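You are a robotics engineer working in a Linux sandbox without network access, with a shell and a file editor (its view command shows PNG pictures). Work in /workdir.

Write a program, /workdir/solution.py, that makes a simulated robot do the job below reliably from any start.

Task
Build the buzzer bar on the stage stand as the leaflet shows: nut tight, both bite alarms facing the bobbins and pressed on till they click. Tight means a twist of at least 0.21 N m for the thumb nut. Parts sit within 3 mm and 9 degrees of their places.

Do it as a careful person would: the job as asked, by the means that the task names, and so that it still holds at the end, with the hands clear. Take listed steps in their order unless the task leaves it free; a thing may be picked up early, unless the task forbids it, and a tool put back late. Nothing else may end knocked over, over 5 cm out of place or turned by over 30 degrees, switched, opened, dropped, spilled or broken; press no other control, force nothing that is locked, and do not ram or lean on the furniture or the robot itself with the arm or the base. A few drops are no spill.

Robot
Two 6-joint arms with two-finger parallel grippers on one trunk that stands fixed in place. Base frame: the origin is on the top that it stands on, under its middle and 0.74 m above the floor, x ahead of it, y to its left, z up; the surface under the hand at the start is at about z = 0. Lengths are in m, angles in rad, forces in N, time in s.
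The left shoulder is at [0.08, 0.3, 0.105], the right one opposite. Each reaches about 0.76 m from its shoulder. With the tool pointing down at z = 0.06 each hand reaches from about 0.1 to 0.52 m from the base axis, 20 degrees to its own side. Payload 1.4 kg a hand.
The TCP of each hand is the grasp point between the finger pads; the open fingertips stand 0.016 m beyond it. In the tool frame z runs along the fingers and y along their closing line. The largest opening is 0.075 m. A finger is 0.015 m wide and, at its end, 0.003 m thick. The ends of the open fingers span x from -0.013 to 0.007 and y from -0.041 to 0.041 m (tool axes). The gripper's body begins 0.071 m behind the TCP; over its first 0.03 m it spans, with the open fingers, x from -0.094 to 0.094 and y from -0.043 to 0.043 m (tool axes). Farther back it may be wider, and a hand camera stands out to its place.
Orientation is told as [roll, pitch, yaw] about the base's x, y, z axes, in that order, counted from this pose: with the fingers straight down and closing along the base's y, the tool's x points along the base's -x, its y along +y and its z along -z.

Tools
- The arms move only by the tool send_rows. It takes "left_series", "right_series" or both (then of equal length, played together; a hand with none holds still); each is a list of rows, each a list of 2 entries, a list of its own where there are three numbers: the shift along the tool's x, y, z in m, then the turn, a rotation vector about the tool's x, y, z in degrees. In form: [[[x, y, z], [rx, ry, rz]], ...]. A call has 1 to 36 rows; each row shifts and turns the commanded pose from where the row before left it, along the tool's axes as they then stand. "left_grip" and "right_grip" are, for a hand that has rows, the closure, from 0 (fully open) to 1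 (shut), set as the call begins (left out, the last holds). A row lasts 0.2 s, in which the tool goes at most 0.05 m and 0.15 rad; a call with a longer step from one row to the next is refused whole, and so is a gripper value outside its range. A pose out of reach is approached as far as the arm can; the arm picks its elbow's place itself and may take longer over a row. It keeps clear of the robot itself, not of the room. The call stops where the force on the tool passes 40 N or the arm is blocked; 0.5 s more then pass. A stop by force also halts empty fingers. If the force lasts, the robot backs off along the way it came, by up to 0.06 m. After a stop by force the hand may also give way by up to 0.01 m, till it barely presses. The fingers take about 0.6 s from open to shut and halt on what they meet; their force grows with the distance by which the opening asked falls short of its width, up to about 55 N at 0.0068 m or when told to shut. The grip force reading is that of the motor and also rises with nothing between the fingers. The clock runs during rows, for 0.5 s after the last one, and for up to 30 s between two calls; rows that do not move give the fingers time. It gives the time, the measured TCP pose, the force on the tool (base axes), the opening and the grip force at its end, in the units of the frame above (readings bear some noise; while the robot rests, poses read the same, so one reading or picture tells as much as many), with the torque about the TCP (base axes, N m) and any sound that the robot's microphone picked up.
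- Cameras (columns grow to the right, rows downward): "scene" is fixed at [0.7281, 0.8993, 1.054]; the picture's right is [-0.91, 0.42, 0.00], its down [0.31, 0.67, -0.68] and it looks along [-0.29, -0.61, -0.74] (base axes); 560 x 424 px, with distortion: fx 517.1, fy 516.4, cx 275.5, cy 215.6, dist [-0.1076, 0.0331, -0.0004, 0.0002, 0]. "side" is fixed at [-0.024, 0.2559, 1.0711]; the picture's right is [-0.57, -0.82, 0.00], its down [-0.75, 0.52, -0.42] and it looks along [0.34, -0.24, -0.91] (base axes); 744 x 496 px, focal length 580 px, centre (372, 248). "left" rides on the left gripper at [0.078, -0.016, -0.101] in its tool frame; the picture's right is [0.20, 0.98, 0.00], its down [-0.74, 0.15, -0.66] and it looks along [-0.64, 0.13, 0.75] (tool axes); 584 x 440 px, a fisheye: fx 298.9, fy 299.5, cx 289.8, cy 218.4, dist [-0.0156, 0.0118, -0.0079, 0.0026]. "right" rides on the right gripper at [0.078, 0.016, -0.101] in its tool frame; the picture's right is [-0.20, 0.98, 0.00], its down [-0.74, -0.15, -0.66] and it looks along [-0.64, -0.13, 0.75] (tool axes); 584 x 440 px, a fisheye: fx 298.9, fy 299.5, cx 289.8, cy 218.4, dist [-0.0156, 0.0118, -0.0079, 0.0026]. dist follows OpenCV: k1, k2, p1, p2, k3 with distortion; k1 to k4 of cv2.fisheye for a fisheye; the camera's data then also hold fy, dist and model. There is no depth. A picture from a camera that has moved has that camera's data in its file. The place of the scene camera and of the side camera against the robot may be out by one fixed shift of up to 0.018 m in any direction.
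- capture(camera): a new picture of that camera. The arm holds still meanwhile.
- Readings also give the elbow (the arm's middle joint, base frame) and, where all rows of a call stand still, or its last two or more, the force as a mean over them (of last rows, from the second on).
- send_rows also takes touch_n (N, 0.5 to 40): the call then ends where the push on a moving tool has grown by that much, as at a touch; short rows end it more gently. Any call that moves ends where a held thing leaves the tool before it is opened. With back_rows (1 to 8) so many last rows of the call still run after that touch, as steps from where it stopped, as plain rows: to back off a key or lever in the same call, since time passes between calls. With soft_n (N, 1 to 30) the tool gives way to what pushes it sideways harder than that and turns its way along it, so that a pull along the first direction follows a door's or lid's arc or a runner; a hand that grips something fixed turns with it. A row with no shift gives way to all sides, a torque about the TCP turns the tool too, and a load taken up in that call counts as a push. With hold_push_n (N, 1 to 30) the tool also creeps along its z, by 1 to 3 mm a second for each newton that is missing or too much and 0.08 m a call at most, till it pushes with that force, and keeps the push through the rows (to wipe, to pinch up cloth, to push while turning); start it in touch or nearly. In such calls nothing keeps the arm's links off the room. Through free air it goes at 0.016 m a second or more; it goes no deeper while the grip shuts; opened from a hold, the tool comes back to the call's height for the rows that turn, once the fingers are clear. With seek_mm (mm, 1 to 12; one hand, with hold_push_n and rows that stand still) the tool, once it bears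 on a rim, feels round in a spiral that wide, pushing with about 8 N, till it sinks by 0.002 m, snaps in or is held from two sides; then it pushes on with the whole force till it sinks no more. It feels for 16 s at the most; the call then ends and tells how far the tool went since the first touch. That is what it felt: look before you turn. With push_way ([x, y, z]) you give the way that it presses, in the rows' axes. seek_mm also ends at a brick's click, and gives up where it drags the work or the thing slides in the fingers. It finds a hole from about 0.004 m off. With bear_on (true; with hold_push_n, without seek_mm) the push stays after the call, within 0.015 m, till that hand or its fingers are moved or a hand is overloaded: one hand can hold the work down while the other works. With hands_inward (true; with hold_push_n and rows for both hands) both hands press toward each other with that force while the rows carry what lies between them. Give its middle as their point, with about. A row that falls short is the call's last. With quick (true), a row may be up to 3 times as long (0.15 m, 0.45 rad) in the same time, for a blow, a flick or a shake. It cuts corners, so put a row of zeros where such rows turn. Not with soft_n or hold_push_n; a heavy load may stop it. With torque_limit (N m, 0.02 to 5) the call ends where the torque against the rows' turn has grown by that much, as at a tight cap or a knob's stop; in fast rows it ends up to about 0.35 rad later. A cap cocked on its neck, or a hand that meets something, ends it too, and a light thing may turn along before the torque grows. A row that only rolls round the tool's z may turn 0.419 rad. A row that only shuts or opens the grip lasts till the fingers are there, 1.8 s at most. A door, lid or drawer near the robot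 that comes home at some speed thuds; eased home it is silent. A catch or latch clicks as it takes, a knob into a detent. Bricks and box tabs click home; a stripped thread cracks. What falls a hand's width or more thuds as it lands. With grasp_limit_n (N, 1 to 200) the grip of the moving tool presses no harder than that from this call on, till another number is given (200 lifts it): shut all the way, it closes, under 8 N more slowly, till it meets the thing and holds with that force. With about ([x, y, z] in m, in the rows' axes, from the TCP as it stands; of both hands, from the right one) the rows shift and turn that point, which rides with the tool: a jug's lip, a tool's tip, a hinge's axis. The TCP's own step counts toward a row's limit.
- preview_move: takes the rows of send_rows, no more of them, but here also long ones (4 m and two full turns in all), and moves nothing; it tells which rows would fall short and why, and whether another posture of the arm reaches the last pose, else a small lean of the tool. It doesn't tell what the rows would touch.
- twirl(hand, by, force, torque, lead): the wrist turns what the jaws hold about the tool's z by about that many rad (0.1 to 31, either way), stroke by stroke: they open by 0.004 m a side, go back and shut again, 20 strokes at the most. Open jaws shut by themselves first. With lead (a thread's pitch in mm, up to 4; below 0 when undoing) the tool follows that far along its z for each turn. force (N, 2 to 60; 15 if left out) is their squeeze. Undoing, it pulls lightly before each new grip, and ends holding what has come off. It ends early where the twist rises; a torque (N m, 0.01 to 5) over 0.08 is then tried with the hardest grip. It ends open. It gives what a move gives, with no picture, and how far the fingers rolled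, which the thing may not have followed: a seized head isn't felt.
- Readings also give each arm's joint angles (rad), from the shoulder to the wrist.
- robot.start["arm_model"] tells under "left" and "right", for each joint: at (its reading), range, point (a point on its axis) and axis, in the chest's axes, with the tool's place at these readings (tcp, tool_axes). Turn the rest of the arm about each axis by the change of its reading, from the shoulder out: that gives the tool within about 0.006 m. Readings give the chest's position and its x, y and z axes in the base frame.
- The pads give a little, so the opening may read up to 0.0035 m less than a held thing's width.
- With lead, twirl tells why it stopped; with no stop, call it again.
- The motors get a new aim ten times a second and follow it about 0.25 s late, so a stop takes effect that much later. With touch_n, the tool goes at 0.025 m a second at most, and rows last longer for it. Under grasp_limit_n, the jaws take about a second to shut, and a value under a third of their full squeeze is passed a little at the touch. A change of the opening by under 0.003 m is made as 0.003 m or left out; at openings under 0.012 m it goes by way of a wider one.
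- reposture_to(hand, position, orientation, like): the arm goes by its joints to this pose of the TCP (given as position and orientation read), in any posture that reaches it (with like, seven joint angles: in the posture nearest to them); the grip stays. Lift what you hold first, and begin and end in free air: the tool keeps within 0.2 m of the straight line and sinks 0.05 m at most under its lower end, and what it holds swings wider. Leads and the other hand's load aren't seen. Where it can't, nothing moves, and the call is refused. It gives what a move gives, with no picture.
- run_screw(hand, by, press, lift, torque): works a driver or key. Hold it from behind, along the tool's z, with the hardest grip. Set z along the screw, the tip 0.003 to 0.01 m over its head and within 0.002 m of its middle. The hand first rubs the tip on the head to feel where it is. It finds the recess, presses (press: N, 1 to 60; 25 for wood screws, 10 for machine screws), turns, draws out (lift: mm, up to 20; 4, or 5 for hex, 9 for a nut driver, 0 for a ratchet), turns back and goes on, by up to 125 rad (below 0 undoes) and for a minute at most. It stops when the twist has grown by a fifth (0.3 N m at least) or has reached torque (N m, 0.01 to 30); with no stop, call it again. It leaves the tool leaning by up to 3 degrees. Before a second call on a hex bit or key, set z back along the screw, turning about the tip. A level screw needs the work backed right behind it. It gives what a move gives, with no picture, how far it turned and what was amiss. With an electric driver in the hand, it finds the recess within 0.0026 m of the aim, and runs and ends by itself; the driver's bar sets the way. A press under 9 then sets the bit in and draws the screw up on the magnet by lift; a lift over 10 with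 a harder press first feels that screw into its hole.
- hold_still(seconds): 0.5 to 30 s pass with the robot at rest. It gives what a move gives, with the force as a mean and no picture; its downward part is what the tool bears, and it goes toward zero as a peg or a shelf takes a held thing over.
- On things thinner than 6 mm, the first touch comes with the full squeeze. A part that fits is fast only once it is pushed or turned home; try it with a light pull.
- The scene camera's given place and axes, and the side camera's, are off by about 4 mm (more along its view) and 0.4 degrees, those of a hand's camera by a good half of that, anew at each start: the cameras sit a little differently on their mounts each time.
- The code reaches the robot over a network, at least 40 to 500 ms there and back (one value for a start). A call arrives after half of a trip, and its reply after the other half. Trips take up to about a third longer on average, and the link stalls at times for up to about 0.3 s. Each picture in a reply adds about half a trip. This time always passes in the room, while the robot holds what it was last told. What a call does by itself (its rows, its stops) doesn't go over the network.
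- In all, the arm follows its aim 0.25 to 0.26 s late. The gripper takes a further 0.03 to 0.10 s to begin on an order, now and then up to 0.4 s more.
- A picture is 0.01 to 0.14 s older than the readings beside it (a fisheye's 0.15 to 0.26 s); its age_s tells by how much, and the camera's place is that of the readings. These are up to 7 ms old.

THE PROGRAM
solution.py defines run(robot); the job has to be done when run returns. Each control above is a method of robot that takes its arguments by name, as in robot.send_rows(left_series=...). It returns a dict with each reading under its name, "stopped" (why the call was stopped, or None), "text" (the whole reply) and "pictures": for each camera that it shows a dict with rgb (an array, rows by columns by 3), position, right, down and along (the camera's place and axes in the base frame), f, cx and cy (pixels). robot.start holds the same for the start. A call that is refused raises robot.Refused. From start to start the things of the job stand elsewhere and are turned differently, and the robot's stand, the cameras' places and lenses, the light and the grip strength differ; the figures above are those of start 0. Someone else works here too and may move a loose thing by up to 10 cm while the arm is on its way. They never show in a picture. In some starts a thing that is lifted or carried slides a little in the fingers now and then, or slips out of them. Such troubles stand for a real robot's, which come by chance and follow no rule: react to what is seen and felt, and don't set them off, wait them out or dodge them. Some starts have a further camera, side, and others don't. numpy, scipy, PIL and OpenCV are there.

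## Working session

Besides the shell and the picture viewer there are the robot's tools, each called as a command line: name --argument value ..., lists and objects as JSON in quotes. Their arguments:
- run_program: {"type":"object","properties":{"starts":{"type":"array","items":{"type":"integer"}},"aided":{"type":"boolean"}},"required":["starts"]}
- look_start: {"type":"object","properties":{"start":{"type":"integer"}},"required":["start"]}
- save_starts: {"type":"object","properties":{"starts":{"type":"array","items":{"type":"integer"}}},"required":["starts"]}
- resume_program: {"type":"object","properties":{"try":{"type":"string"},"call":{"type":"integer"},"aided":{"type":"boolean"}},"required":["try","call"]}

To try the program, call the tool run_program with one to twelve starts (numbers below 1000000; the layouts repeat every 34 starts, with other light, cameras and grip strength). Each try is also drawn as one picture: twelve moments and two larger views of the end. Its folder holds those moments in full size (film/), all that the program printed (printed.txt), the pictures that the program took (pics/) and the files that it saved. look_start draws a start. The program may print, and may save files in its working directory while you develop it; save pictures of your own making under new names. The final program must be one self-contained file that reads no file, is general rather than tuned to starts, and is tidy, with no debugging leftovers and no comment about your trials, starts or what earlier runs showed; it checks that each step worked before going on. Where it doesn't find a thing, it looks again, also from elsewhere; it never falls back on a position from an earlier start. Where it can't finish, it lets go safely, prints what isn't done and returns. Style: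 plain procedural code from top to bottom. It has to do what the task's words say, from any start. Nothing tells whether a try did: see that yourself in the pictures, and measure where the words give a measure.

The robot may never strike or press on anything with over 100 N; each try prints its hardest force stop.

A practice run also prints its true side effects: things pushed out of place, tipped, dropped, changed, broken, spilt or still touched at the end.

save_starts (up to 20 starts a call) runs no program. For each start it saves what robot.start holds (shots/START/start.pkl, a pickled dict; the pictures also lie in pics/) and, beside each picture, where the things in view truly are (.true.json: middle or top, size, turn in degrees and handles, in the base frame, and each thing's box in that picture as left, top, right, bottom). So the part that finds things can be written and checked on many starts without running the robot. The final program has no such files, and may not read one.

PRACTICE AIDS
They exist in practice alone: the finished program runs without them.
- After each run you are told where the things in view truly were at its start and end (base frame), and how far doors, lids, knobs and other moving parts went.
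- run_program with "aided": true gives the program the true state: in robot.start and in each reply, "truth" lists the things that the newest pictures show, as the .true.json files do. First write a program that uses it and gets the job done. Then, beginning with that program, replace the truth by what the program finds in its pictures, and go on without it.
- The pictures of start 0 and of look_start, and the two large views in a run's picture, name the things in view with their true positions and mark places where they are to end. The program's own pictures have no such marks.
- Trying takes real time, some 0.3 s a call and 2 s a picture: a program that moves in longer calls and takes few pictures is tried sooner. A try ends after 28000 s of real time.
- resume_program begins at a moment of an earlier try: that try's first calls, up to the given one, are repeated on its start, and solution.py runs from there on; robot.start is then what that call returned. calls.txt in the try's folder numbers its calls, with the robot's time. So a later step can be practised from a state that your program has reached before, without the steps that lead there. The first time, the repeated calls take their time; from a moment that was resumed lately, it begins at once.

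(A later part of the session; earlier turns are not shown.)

```bash
cd /workdir; rm -rf /tmp/src_031; cp -r src /tmp/src_031; df -h /workdir | tail -1; cat dev/sv.py
```

```text
/dev/vda        252G   13G   69G  16% /
# what each run's own log says, in a line
import sys,glob,re
for f in sorted(sum((glob.glob(f'/workdir/runs/{r}*/log.txt') for r in sys.argv[1:]),[])):
    L=open(f).read(); c=L.count
    print(f.split('/')[3],'picks',c('\nPICK'),'puts',c('\nPUT'),'fits',c('\nFIT'),'lined',c('MARK lined'),'notthere',c('not there'),'lost',re.findall('LOST (.*)',L),'noplan',c('no plan'),'noroute',c('t None\n'),'halts',[h[:40] for h in re.findall(r'HALT (?:stopped in row \d+ \(\w+ hand\): )?(.*)',L) if 'torque' not in h and 'held thing' not in h],'wiggles',c('wiggle'),'looks',c('\nlook'),'ready',re.findall(r'MARK step bar \d+ (\S+)',L),'twist',max(map(float,re.findall(r'wring \S+ \S+ (\S+)',L)),default=0),'snaps',c('snap'))
```

run_program --starts '[148,149,150,151,152,153,154,155,156,168,135,177]'

```text
start 148: the program ran to its end; ended at 2284 s after 1067 calls; force stops 0; side effects: none; picture: runs/031_start148/film.png
truly, at the start (base frame, m): buzzer bar middle [0.46, -0.116, 0.022], turned 104.0 degrees; bobbin arm middle [0.309, -0.038, 0.014], turned -46.0 degrees; snag ears middle [0.27, 0.097, 0.06], turned 177.0 degrees; red bobbin middle [0.232, -0.255, 0.014], turned -158.0 degrees; bobbin arm middle [0.269, -0.145, 0.014], turned 77.0 degrees; snag ears middle [0.516, -0.421, 0.06], turned -54.0 degrees; blue bobbin middle [0.238, -0.016, 0.014], turned -90.0 degrees; thumb nut middle [0.407, -0.356, 0.006], turned -4.0 degrees; red bite alarm middle [0.404, 0.207, 0.016], turned -7.0 degrees; blue bite alarm middle [0.328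, -0.36, 0.017], turned -44.0 degrees; peg block middle [0.268, -0.39, 0.012], turned -71.0 degrees; peg block middle [0.408, 0.121, 0.012], turned -98.0 degrees; leaflet middle [0.688, 0.012, 0.133], turned -81.0 degrees
truly, at the end (base frame, m): buzzer bar middle [0.355, -0.1, 0.084], turned -89.0 degrees; bobbin arm middle [0.311, -0.016, 0.09], turned -90.0 degrees; snag ears middle [0.347, -0.015, 0.145], turned -89.0 degrees; red bobbin middle [0.281, -0.016, 0.096], turned 117.0 degrees; bobbin arm middle [0.313, -0.186, 0.089], turned -89.0 degrees; snag ears middle [0.348, -0.185, 0.146], turned -89.0 degrees; blue bobbin middle [0.282, -0.186, 0.095], turned 180.0 degrees; thumb nut middle [0.37, -0.1, 0.082], turned 7.0 degrees; red bite alarm middle [0.337, -0.016, 0.136], turned -88.0 degrees; blue bite alarm middle [0.339, -0.186, 0.137], turned -89.0 degrees; peg block middle [0.268, -0.39, 0.012], turned -71.0 degrees; peg block middle [0.408, 0.121, 0.012], turned -98.0 degrees
The buzzer bar is built.

start 149: the program ran to its end; ended at 1003 s after 466 calls; force stops 0; side effects: none; picture: runs/031_start149/film.png
truly, at the start (base frame, m): buzzer bar middle [0.266, 0.034, 0.022], turned -58.0 degrees; bobbin arm middle [0.459, -0.036, 0.014], turned 178.0 degrees; snag ears middle [0.13, 0.112, 0.06], turned -144.0 degrees; red bobbin middle [0.42, 0.197, 0.014], turned 163.0 degrees; bobbin arm middle [0.351, -0.125, 0.014], turned 69.0 degrees; snag ears middle [0.23, -0.114, 0.06], turned 136.0 degrees; blue bobbin middle [0.402, -0.35, 0.014], turned 78.0 degrees; thumb nut middle [0.478, -0.196, 0.006], turned 168.0 degrees; red bite alarm middle [0.266, 0.322, 0.016], turned 46.0 degrees; blue bite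 alarm middle [0.47, -0.351, 0.022], turned 53.0 degrees; peg block middle [0.39, 0.29, 0.012], turned -90.0 degrees; peg block middle [0.475, -0.299, 0.012], turned -117.0 degrees; leaflet middle [0.669, 0.04, 0.133], turned -91.0 degrees
truly, at the end (base frame, m): buzzer bar middle [0.355, 0.0, 0.084], turned -90.0 degrees; bobbin arm middle [0.313, 0.085, 0.09], turned -91.0 degrees; snag ears middle [0.349, 0.085, 0.145], turned -91.0 degrees; red bobbin middle [0.283, 0.086, 0.096], turned 143.0 degrees; bobbin arm middle [0.312, -0.086, 0.09], turned -89.0 degrees; snag ears middle [0.347, -0.085, 0.145], turned -89.0 degrees; blue bobbin middle [0.281, -0.086, 0.096], turned 52.0 degrees; thumb nut middle [0.37, 0.0, 0.082], turned 161.0 degrees; red bite alarm middle [0.338, 0.085, 0.136], turned -89.0 degrees; blue bite alarm middle [0.337, -0.085, 0.136], turned -90.0 degrees; peg block middle [0.39, 0.29, 0.012], turned -90.0 degrees; peg block middle [0.476, -0.298, 0.012], turned -116.0 degrees
The buzzer bar is built.

start 150: the program ran to its end; ended at 1002 s after 482 calls; force stops 0; side effects: none; picture: runs/031_start150/film.png
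truly, at the start (base frame, m): buzzer bar middle [0.314, 0.251, 0.022], turned -135.0 degrees; bobbin arm middle [0.49, 0.377, 0.014], turned -80.0 degrees; snag ears middle [0.623, 0.166, 0.06], turned 143.0 degrees; red bobbin middle [0.459, 0.239, 0.014], turned 52.0 degrees; bobbin arm middle [0.511, 0.115, 0.014], turned -155.0 degrees; snag ears middle [0.121, -0.023, 0.06], turned -5.0 degrees; blue bobbin middle [0.356, 0.386, 0.014], turned -177.0 degrees; thumb nut middle [0.36, -0.021, 0.006], turned 82.0 degrees; red bite alarm middle [0.576, 0.267, 0.016], turned -156.0 degrees; blue bite alarm middle [0.245, 0.284, 0.016], turned -54.0 degrees; peg block middle [0.212, -0.057, 0.012], turned -135.0 degrees; peg block middle [0.622, 0.354, 0.012], turned -135.0 degrees; leaflet middle [0.562, -0.126, 0.133], turned -138.0 degrees
truly, at the end (base frame, m): buzzer bar middle [0.392, 0.173, 0.084], turned -135.0 degrees; bobbin arm middle [0.423, 0.263, 0.09], turned -136.0 degrees; snag ears middle [0.448, 0.238, 0.145], turned -135.0 degrees; red bobbin middle [0.401, 0.285, 0.096], turned -78.0 degrees; bobbin arm middle [0.302, 0.143, 0.09], turned -135.0 degrees; snag ears middle [0.327, 0.118, 0.145], turned -135.0 degrees; blue bobbin middle [0.281, 0.164, 0.096], turned 57.0 degrees; thumb nut middle [0.403, 0.163, 0.082], turned 96.0 degrees; red bite alarm middle [0.44, 0.245, 0.136], turned -135.0 degrees; blue bite alarm middle [0.32, 0.125, 0.136], turned -135.0 degrees; peg block middle [0.212, -0.057, 0.012], turned -135.0 degrees; leaflet middle [0.562, -0.126, 0.133], turned -138.0 degrees
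The buzzer bar is built.

start 151: the program ran to its end; ended at 1096 s after 517 calls; force stops 0; side effects: none; picture: runs/031_start151/film.png
truly, at the start (base frame, m): buzzer bar middle [0.275, 0.237, 0.022], turned 14.0 degrees; bobbin arm middle [0.467, 0.313, 0.014], turned -122.0 degrees; snag ears middle [0.52, 0.361, 0.06], turned 77.0 degrees; red bobbin middle [0.415, 0.007, 0.014], turned 174.0 degrees; bobbin arm middle [0.492, 0.03, 0.014], turned 92.0 degrees; snag ears middle [0.386, -0.07, 0.06], turned -97.0 degrees; blue bobbin middle [0.073, -0.077, 0.014], turned 56.0 degrees; thumb nut middle [0.632, 0.14, 0.006], turned -70.0 degrees; red bite alarm middle [0.476, 0.153, 0.016], turned 175.0 degrees; blue bite alarm middle [0.366, 0.138, 0.018], turned -159.0 degrees; peg block middle [0.622, 0.283, 0.012], turned -135.0 degrees; peg block middle [0.212, -0.127, 0.012], turned -135.0 degrees; leaflet middle [0.641, -0.118, 0.133], turned -124.0 degrees
truly, at the end (base frame, m): buzzer bar middle [0.392, 0.103, 0.084], turned -135.0 degrees; bobbin arm middle [0.423, 0.192, 0.09], turned -135.0 degrees; snag ears middle [0.448, 0.167, 0.145], turned -135.0 degrees; red bobbin middle [0.401, 0.214, 0.096], turned 99.0 degrees; bobbin arm middle [0.302, 0.072, 0.09], turned -134.0 degrees; snag ears middle [0.328, 0.047, 0.145], turned -134.0 degrees; blue bobbin middle [0.279, 0.094, 0.096], turned -111.0 degrees; thumb nut middle [0.403, 0.092, 0.082], turned -138.0 degrees; red bite alarm middle [0.441, 0.175, 0.136], turned -135.0 degrees; blue bite alarm middle [0.32, 0.055, 0.136], turned -136.0 degrees; peg block middle [0.212, -0.127, 0.012], turned -135.0 degrees
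The buzzer bar is built.

start 152: the program ran to its end; ended at 1203 s after 545 calls; force stops 0; side effects: none; picture: runs/031_start152/film.png
truly, at the start (base frame, m): buzzer bar middle [0.127, 0.109, 0.022], turned -100.0 degrees; bobbin arm middle [0.494, -0.008, 0.014], turned -69.0 degrees; snag ears middle [0.529, 0.316, 0.06], turned -142.0 degrees; red bobbin middle [0.388, -0.103, 0.014], turned 171.0 degrees; bobbin arm middle [0.331, 0.106, 0.014], turned 131.0 degrees; snag ears middle [0.042, -0.163, 0.06], turned 114.0 degrees; blue bobbin middle [0.264, -0.023, 0.014], turned -8.0 degrees; thumb nut middle [0.122, -0.072, 0.006], turned -108.0 degrees; red bite alarm middle [0.445, 0.111, 0.016], turned 53.0 degrees; blue bite alarm middle [0.284, -0.114, 0.016], turned -4.0 degrees; peg block middle [0.177, -0.163, 0.012], turned -135.0 degrees; peg block middle [0.587, 0.247, 0.012], turned -135.0 degrees; leaflet middle [0.611, -0.175, 0.133], turned -132.0 degrees
truly, at the end (base frame, m): buzzer bar middle [0.357, 0.067, 0.084], turned -135.0 degrees; bobbin arm middle [0.388, 0.157, 0.09], turned -136.0 degrees; snag ears middle [0.413, 0.131, 0.145], turned -136.0 degrees; red bobbin middle [0.367, 0.179, 0.096], turned 167.0 degrees; bobbin arm middle [0.267, 0.038, 0.09], turned -135.0 degrees; snag ears middle [0.292, 0.012, 0.145], turned -135.0 degrees; blue bobbin middle [0.245, 0.059, 0.096], turned -28.0 degrees; thumb nut middle [0.368, 0.057, 0.082], turned -73.0 degrees; red bite alarm middle [0.405, 0.139, 0.136], turned -135.0 degrees; blue bite alarm middle [0.284, 0.02, 0.136], turned -136.0 degrees; peg block middle [0.177, -0.163, 0.012], turned -135.0 degrees; leaflet middle [0.611, -0.175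, 0.133], turned -132.0 degrees; peg block middle [0.587, 0.247, 0.012], turned -135.0 degrees
The buzzer bar is built.

start 153: the program ran to its end; ended at 1141 s after 516 calls; force stops 0; side effects: none; picture: runs/031_start153/film.png
truly, at the start (base frame, m): buzzer bar middle [0.381, 0.338, 0.022], turned -49.0 degrees; bobbin arm middle [0.442, 0.093, 0.014], turned -149.0 degrees; snag ears middle [0.507, 0.406, 0.06], turned -30.0 degrees; red bobbin middle [0.408, 0.193, 0.014], turned 137.0 degrees; bobbin arm middle [0.348, -0.024, 0.014], turned 57.0 degrees; snag ears middle [0.215, -0.002, 0.06], turned 179.0 degrees; blue bobbin middle [0.498, 0.04, 0.014], turned -50.0 degrees; thumb nut middle [0.482, -0.027, 0.006], turned 20.0 degrees; red bite alarm middle [0.268, 0.252, 0.016], turned -130.0 degrees; blue bite alarm middle [0.256, -0.099, 0.016], turned -148.0 degrees; leaflet middle [0.588, -0.192, 0.133], turned -133.0 degrees; peg block middle [0.587, 0.247, 0.012], turned -135.0 degrees; peg block middle [0.177, -0.163, 0.012], turned -135.0 degrees
truly, at the end (base frame, m): buzzer bar middle [0.357, 0.067, 0.084], turned -135.0 degrees; bobbin arm middle [0.388, 0.158, 0.09], turned -136.0 degrees; snag ears middle [0.412, 0.132, 0.145], turned -135.0 degrees; red bobbin middle [0.366, 0.18, 0.096], turned 139.0 degrees; bobbin arm middle [0.267, 0.037, 0.09], turned -135.0 degrees; snag ears middle [0.292, 0.012, 0.145], turned -134.0 degrees; blue bobbin middle [0.246, 0.059, 0.096], turned -1.0 degrees; thumb nut middle [0.368, 0.057, 0.082], turned -5.0 degrees; red bite alarm middle [0.405, 0.14, 0.136], turned -135.0 degrees; blue bite alarm middle [0.285, 0.019, 0.136], turned -135.0 degrees;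 peg block middle [0.177, -0.163, 0.012], turned -135.0 degrees; leaflet middle [0.588, -0.192, 0.133], turned -133.0 degrees; peg block middle [0.587, 0.247, 0.012], turned -135.0 degrees
The buzzer bar is built.

start 154: the program ran to its end; ended at 1099 s after 501 calls; force stops 0; side effects: none; picture: runs/031_start154/film.png
truly, at the start (base frame, m): buzzer bar middle [0.328, 0.115, 0.022], turned 67.0 degrees; bobbin arm middle [0.483, 0.037, 0.014], turned 76.0 degrees; snag ears middle [0.47, 0.215, 0.06], turned 78.0 degrees; red bobbin middle [0.447, -0.044, 0.014], turned -106.0 degrees; bobbin arm middle [0.413, -0.169, 0.014], turned 19.0 degrees; snag ears middle [0.478, -0.259, 0.06], turned -152.0 degrees; blue bobbin middle [0.338, -0.147, 0.014], turned -104.0 degrees; thumb nut middle [0.388, -0.07, 0.006], turned -141.0 degrees; red bite alarm middle [0.182, 0.036, 0.016], turned -42.0 degrees; blue bite alarm middle [0.521, -0.07, 0.016], turned -35.0 degrees; peg block middle [0.39, 0.29, 0.012], turned -90.0 degrees; peg block middle [0.39, -0.29, 0.012], turned -90.0 degrees; leaflet middle [0.722, -0.088, 0.133], turned -90.0 degrees
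truly, at the end (base frame, m): buzzer bar middle [0.355, 0.0, 0.084], turned -90.0 degrees; bobbin arm middle [0.313, 0.086, 0.09], turned -92.0 degrees; snag ears middle [0.348, 0.085, 0.145], turned -92.0 degrees; red bobbin middle [0.283, 0.087, 0.096], turned 180.0 degrees; bobbin arm middle [0.313, -0.085, 0.09], turned -90.0 degrees; snag ears middle [0.348, -0.085, 0.145], turned -90.0 degrees; blue bobbin middle [0.282, -0.085, 0.097], turned 165.0 degrees; thumb nut middle [0.37, 0.0, 0.082], turned 160.0 degrees; red bite alarm middle [0.338, 0.085, 0.136], turned -89.0 degrees; blue bite alarm middle [0.337, -0.085, 0.136], turned -89.0 degrees; peg block middle [0.39, -0.29, 0.012], turned -90.0 degrees; peg block middle [0.39, 0.29, 0.012], turned -90.0 degrees
The buzzer bar is built.

start 155: the program ran to its end; ended at 1077 s after 481 calls; force stops 0; side effects: none; picture: runs/031_start155/film.png
truly, at the start (base frame, m): buzzer bar middle [0.237, 0.336, 0.022], turned -79.0 degrees; bobbin arm middle [0.419, 0.405, 0.014], turned -3.0 degrees; snag ears middle [0.467, 0.164, 0.06], turned -34.0 degrees; red bobbin middle [0.537, 0.491, 0.014], turned 90.0 degrees; bobbin arm middle [0.234, -0.129, 0.014], turned -81.0 degrees; snag ears middle [0.171, 0.038, 0.06], turned 39.0 degrees; blue bobbin middle [0.245, 0.149, 0.014], turned 127.0 degrees; thumb nut middle [0.254, 0.048, 0.006], turned 125.0 degrees; red bite alarm middle [0.486, 0.246, 0.016], turned -38.0 degrees; blue bite alarm middle [0.409, 0.055, 0.016], turned 118.0 degrees; peg block middle [0.552, 0.354, 0.012], turned -135.0 degrees; peg block middle [0.141, -0.057, 0.012], turned -135.0 degrees; leaflet middle [0.533, -0.087, 0.133], turned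 -136.0 degrees
truly, at the end (base frame, m): buzzer bar middle [0.322, 0.173, 0.084], turned -135.0 degrees; bobbin arm middle [0.352, 0.263, 0.09], turned -135.0 degrees; snag ears middle [0.377, 0.238, 0.145], turned -135.0 degrees; red bobbin middle [0.331, 0.284, 0.096], turned 24.0 degrees; bobbin arm middle [0.231, 0.143, 0.09], turned -133.0 degrees; snag ears middle [0.257, 0.118, 0.145], turned -134.0 degrees; blue bobbin middle [0.208, 0.164, 0.096], turned -164.0 degrees; thumb nut middle [0.332, 0.163, 0.082], turned 147.0 degrees; red bite alarm middle [0.37, 0.245, 0.136], turned -135.0 degrees; blue bite alarm middle [0.249, 0.126, 0.136], turned -135.0 degrees; peg block middle [0.141, -0.057, 0.012], turned -135.0 degrees; leaflet middle [0.533, -0.087, 0.133], turned -136.0 degrees; peg block middle [0.552, 0.354, 0.012], turned -135.0 degrees
The buzzer bar is built.

start 156: the program ran to its end; ended at 1352 s after 553 calls; force stops 0; side effects: none; picture: runs/031_start156/film.png
truly, at the start (base frame, m): buzzer bar middle [0.275, 0.247, 0.022], turned 49.0 degrees; bobbin arm middle [0.505, 0.035, 0.014], turned -170.0 degrees; snag ears middle [0.511, 0.175, 0.06], turned -16.0 degrees; red bobbin middle [0.257, 0.136, 0.014], turned -143.0 degrees; bobbin arm middle [0.139, 0.022, 0.014], turned 30.0 degrees; snag ears middle [0.246, 0.015, 0.06], turned -147.0 degrees; blue bobbin middle [0.285, -0.067, 0.014], turned 76.0 degrees; thumb nut middle [0.422, -0.143, 0.006], turned -122.0 degrees; red bite alarm middle [0.562, 0.331, 0.016], turned 161.0 degrees; blue bite alarm middle [0.377, -0.035, 0.017], turned -24.0 degrees; leaflet middle [0.585, -0.19, 0.133], turned -134.0 degrees; peg block middle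 [0.587, 0.247, 0.012], turned -135.0 degrees; peg block middle [0.177, -0.163, 0.012], turned -135.0 degrees
truly, at the end (base frame, m): buzzer bar middle [0.357, 0.067, 0.084], turned -135.0 degrees; bobbin arm middle [0.388, 0.157, 0.09], turned -135.0 degrees; snag ears middle [0.413, 0.132, 0.145], turned -135.0 degrees; red bobbin middle [0.366, 0.179, 0.096], turned -119.0 degrees; bobbin arm middle [0.266, 0.037, 0.09], turned -135.0 degrees; snag ears middle [0.292, 0.012, 0.145], turned -135.0 degrees; blue bobbin middle [0.244, 0.059, 0.096], turned -54.0 degrees; thumb nut middle [0.368, 0.057, 0.082], turned -103.0 degrees; red bite alarm middle [0.405, 0.139, 0.136], turned -136.0 degrees; blue bite alarm middle [0.284, 0.02, 0.136], turned -136.0 degrees; peg block middle [0.166, -0.164, 0.012], turned -135.0 degrees; leaflet middle [0.585, -0.19, 0.133], turned -134.0 degrees; peg block middle [0.587, 0.247, 0.012], turned -135.0 degrees
The buzzer bar is built.

start 168: the program ran to its end; ended at 1202 s after 530 calls; force stops 0; side effects: none; picture: runs/031_start168/film.png
truly, at the start (base frame, m): buzzer bar middle [0.44, 0.326, 0.022], turned 144.0 degrees; bobbin arm middle [0.309, 0.495, 0.014], turned 140.0 degrees; snag ears middle [0.491, 0.474, 0.06], turned -27.0 degrees; red bobbin middle [0.162, 0.322, 0.014], turned -104.0 degrees; bobbin arm middle [0.297, 0.147, 0.014], turned -107.0 degrees; snag ears middle [0.24, 0.04, 0.06], turned -129.0 degrees; blue bobbin middle [0.368, 0.049, 0.014], turned 64.0 degrees; thumb nut middle [0.59, 0.214, 0.006], turned -179.0 degrees; red bite alarm middle [0.655, 0.411, 0.017], turned 84.0 degrees; blue bite alarm middle [0.221, 0.242, 0.016], turned 167.0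 degrees; peg block middle [0.177, -0.021, 0.012], turned -135.0 degrees; leaflet middle [0.528, -0.072, 0.133], turned -128.0 degrees
truly, at the end (base frame, m): buzzer bar middle [0.357, 0.209, 0.084], turned -136.0 degrees; bobbin arm middle [0.389, 0.298, 0.09], turned -136.0 degrees; snag ears middle [0.415, 0.272, 0.144], turned -136.0 degrees; red bobbin middle [0.104, 0.318, 0.014], turned -179.0 degrees; bobbin arm middle [0.267, 0.179, 0.09], turned -136.0 degrees; snag ears middle [0.296, 0.15, 0.144], turned -136.0 degrees; blue bobbin middle [0.368, 0.049, 0.014], turned 64.0 degrees; thumb nut middle [0.368, 0.198, 0.082], turned 117.0 degrees; red bite alarm middle [0.406, 0.281, 0.136], turned -135.0 degrees; blue bite alarm middle [0.248, 0.271, 0.017], turned -70.0 degrees; peg block middle [0.177, -0.021, 0.012], turned -135.0 degrees; leaflet middle [0.528, -0.072, 0.133], turned -128.0 degrees
Not done: red bobbin; blue bobbin

start 135: the program ran to its end; ended at 1256 s after 591 calls; force stops 0; side effects: none; picture: runs/031_start135/film.png
truly, at the start (base frame, m): buzzer bar middle [0.289, 0.031, 0.022], turned 83.0 degrees; bobbin arm middle [0.345, 0.288, 0.014], turned 87.0 degrees; snag ears middle [0.513, 0.1, 0.06], turned -81.0 degrees; red bobbin middle [0.205, 0.171, 0.014], turned 139.0 degrees; bobbin arm middle [0.377, -0.161, 0.014], turned -107.0 degrees; snag ears middle [0.281, -0.141, 0.06], turned -100.0 degrees; blue bobbin middle [0.178, 0.003, 0.014], turned 134.0 degrees; thumb nut middle [0.452, -0.008, 0.006], turned -129.0 degrees; red bite alarm middle [0.426, 0.173, 0.017], turned 83.0 degrees; blue bite alarm middle [0.373, -0.068, 0.021], turned 177.0 degrees; peg block middle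 [0.39, -0.29, 0.012], turned -90.0 degrees; peg block middle [0.502, 0.206, 0.012], turned -116.0 degrees; leaflet middle [0.706, -0.053, 0.133], turned -95.0 degrees
truly, at the end (base frame, m): buzzer bar middle [0.355, 0.0, 0.084], turned -91.0 degrees; bobbin arm middle [0.314, 0.086, 0.09], turned -92.0 degrees; snag ears middle [0.349, 0.085, 0.145], turned -91.0 degrees; red bobbin middle [0.283, 0.087, 0.096], turned -126.0 degrees; bobbin arm middle [0.312, -0.084, 0.09], turned -91.0 degrees; snag ears middle [0.347, -0.085, 0.145], turned -91.0 degrees; blue bobbin middle [0.281, -0.084, 0.096], turned 24.0 degrees; thumb nut middle [0.37, 0.0, 0.082], turned 161.0 degrees; red bite alarm middle [0.339, 0.085, 0.136], turned -92.0 degrees; blue bite alarm middle [0.337, -0.085, 0.136], turned -90.0 degrees; peg block middle [0.39, -0.29, 0.012], turned -90.0 degrees; peg block middle [0.502, 0.206, 0.012], turned -116.0 degrees
The buzzer bar is built.

start 177: the program ran to its end; ended at 1696 s after 671 calls; force stops 0; side effects: none; picture: runs/031_start177/film.png
truly, at the start (base frame, m): buzzer bar middle [0.271, 0.318, 0.022], turned -98.0 degrees; bobbin arm middle [0.507, 0.055, 0.014], turned 159.0 degrees; snag ears middle [0.414, 0.022, 0.06], turned 159.0 degrees; red bobbin middle [0.629, 0.385, 0.014], turned 176.0 degrees; bobbin arm middle [0.086, 0.158, 0.014], turned 34.0 degrees; snag ears middle [0.25, -0.291, 0.06], turned -58.0 degrees; blue bobbin middle [0.411, 0.248, 0.014], turned 166.0 degrees; thumb nut middle [0.405, -0.104, 0.006], turned -154.0 degrees; red bite alarm middle [0.601, 0.198, 0.016], turned -5.0 degrees; blue bite alarm middle [0.011, -0.134, 0.016], turned 96.0 degrees;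 peg block middle [0.552, 0.283, 0.012], turned -135.0 degrees; leaflet middle [0.567, -0.175, 0.133], turned -134.0 degrees; peg block middle [0.096, -0.135, 0.012], turned -136.0 degrees
truly, at the end (base frame, m): buzzer bar middle [0.322, 0.103, 0.084], turned -136.0 degrees; bobbin arm middle [0.232, 0.075, 0.09], turned -137.0 degrees; snag ears middle [0.378, 0.166, 0.145], turned -136.0 degrees; red bobbin middle [0.333, 0.215, 0.096], turned 127.0 degrees; bobbin arm middle [0.354, 0.192, 0.09], turned -136.0 degrees; snag ears middle [0.256, 0.048, 0.145], turned -137.0 degrees; blue bobbin middle [0.21, 0.097, 0.096], turned 174.0 degrees; thumb nut middle [0.332, 0.092, 0.082], turned -150.0 degrees; red bite alarm middle [0.371, 0.174, 0.136], turned -136.0 degrees; blue bite alarm middle [0.249, 0.056, 0.136], turned -137.0 degrees; peg block middle [0.096, -0.135, 0.012], turned -136.0 degrees; leaflet middle [0.567, -0.175, 0.133], turned -134.0 degrees; peg block middle [0.552, 0.283, 0.012], turned -135.0 degrees
The buzzer bar is built.
```

```bash
cd /workdir; ls runs | tail -15; python3 dev/sv.py 031 2>&1 | tail -20; wc -l runs/031_start168/log.txt
```

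```text
028_start143
029_start143
030_start143
031_start135
031_start148
031_start149
031_start150
031_start151
031_start152
031_start153
031_start154
031_start155
031_start156
031_start168
031_start177
031_start135 picks 21 puts 6 fits 10 lined 10 notthere 2 lost ['bar', 'nut', 'nut', 'arm'] noplan 0 noroute 0 halts [] wiggles 0 looks 167 ready ['152.100'] twist 0.439 snaps 2
031_start148 picks 22 puts 12 fits 29 lined 26 notthere 0 lost ['blue bobbin', 'blue bobbin', 'blue bobbin', 'blue bobbin', 'blue bobbin'] noplan 6 noroute 2 halts [] wiggles 138 looks 280 ready ['136.200'] twist 0.52 snaps 2
031_start149 picks 14 puts 4 fits 10 lined 10 notthere 0 lost [] noplan 0 noroute 0 halts [] wiggles 0 looks 134 ready ['129.900'] twist 0.511 snaps 2
031_start150 picks 15 puts 5 fits 10 lined 10 notthere 0 lost [] noplan 0 noroute 0 halts [] wiggles 0 looks 135 ready ['111.200'] twist 0.43 snaps 2
031_start151 picks 16 puts 6 fits 10 lined 10 notthere 0 lost [] noplan 0 noroute 0 halts [] wiggles 4 looks 141 ready ['162.000'] twist 0.479 snaps 2
031_start152 picks 16 puts 5 fits 12 lined 12 notthere 0 lost [] noplan 0 noroute 0 halts ['None ["row 3 (row 3: the arm would meet '] wiggles 8 looks 148 ready ['202.800'] twist 0.544 snaps 2
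031_start153 picks 18 puts 5 fits 12 lined 10 notthere 1 lost ['arm', 'blue bobbin'] noplan 0 noroute 0 halts [] wiggles 0 looks 147 ready ['85.900'] twist 0.532 snaps 2
031_start154 picks 16 puts 5 fits 10 lined 10 notthere 0 lost [] noplan 0 noroute 0 halts ['None ["row 1 (row 1: the arm would meet ', 'None ["row 1 (row 1: the arm would meet ', 'None ["row 1 (row 1: the arm would meet '] wiggles 0 looks 136 ready ['98.000'] twist 0.381 snaps 2
031_start155 picks 16 puts 5 fits 10 lined 10 notthere 1 lost [] noplan 0 noroute 0 halts [] wiggles 0 looks 137 ready ['120.000'] twist 0.541 snaps 2
031_start156 picks 19 puts 8 fits 10 lined 10 notthere 1 lost ['red alarm', 'red alarm'] noplan 1 noroute 0 halts [] wiggles 0 looks 157 ready ['127.900'] twist 0.535 snaps 2
031_start168 picks 15 puts 6 fits 9 lined 8 notthere 0 lost ['nut', 'red bobbin'] noplan 1 noroute 0 halts [] wiggles 0 looks 163 ready ['223.200'] twist 0.501 snaps 2
031_start177 picks 20 puts 4 fits 11 lined 11 notthere 4 lost ['arm', 'arm'] noplan 0 noroute 0 halts ['None ["row 4 (row 4: the arm would meet '] wiggles 9 looks 222 ready ['158.000'] twist 0.58 snaps 2
1689 runs/031_start168/log.txt
```

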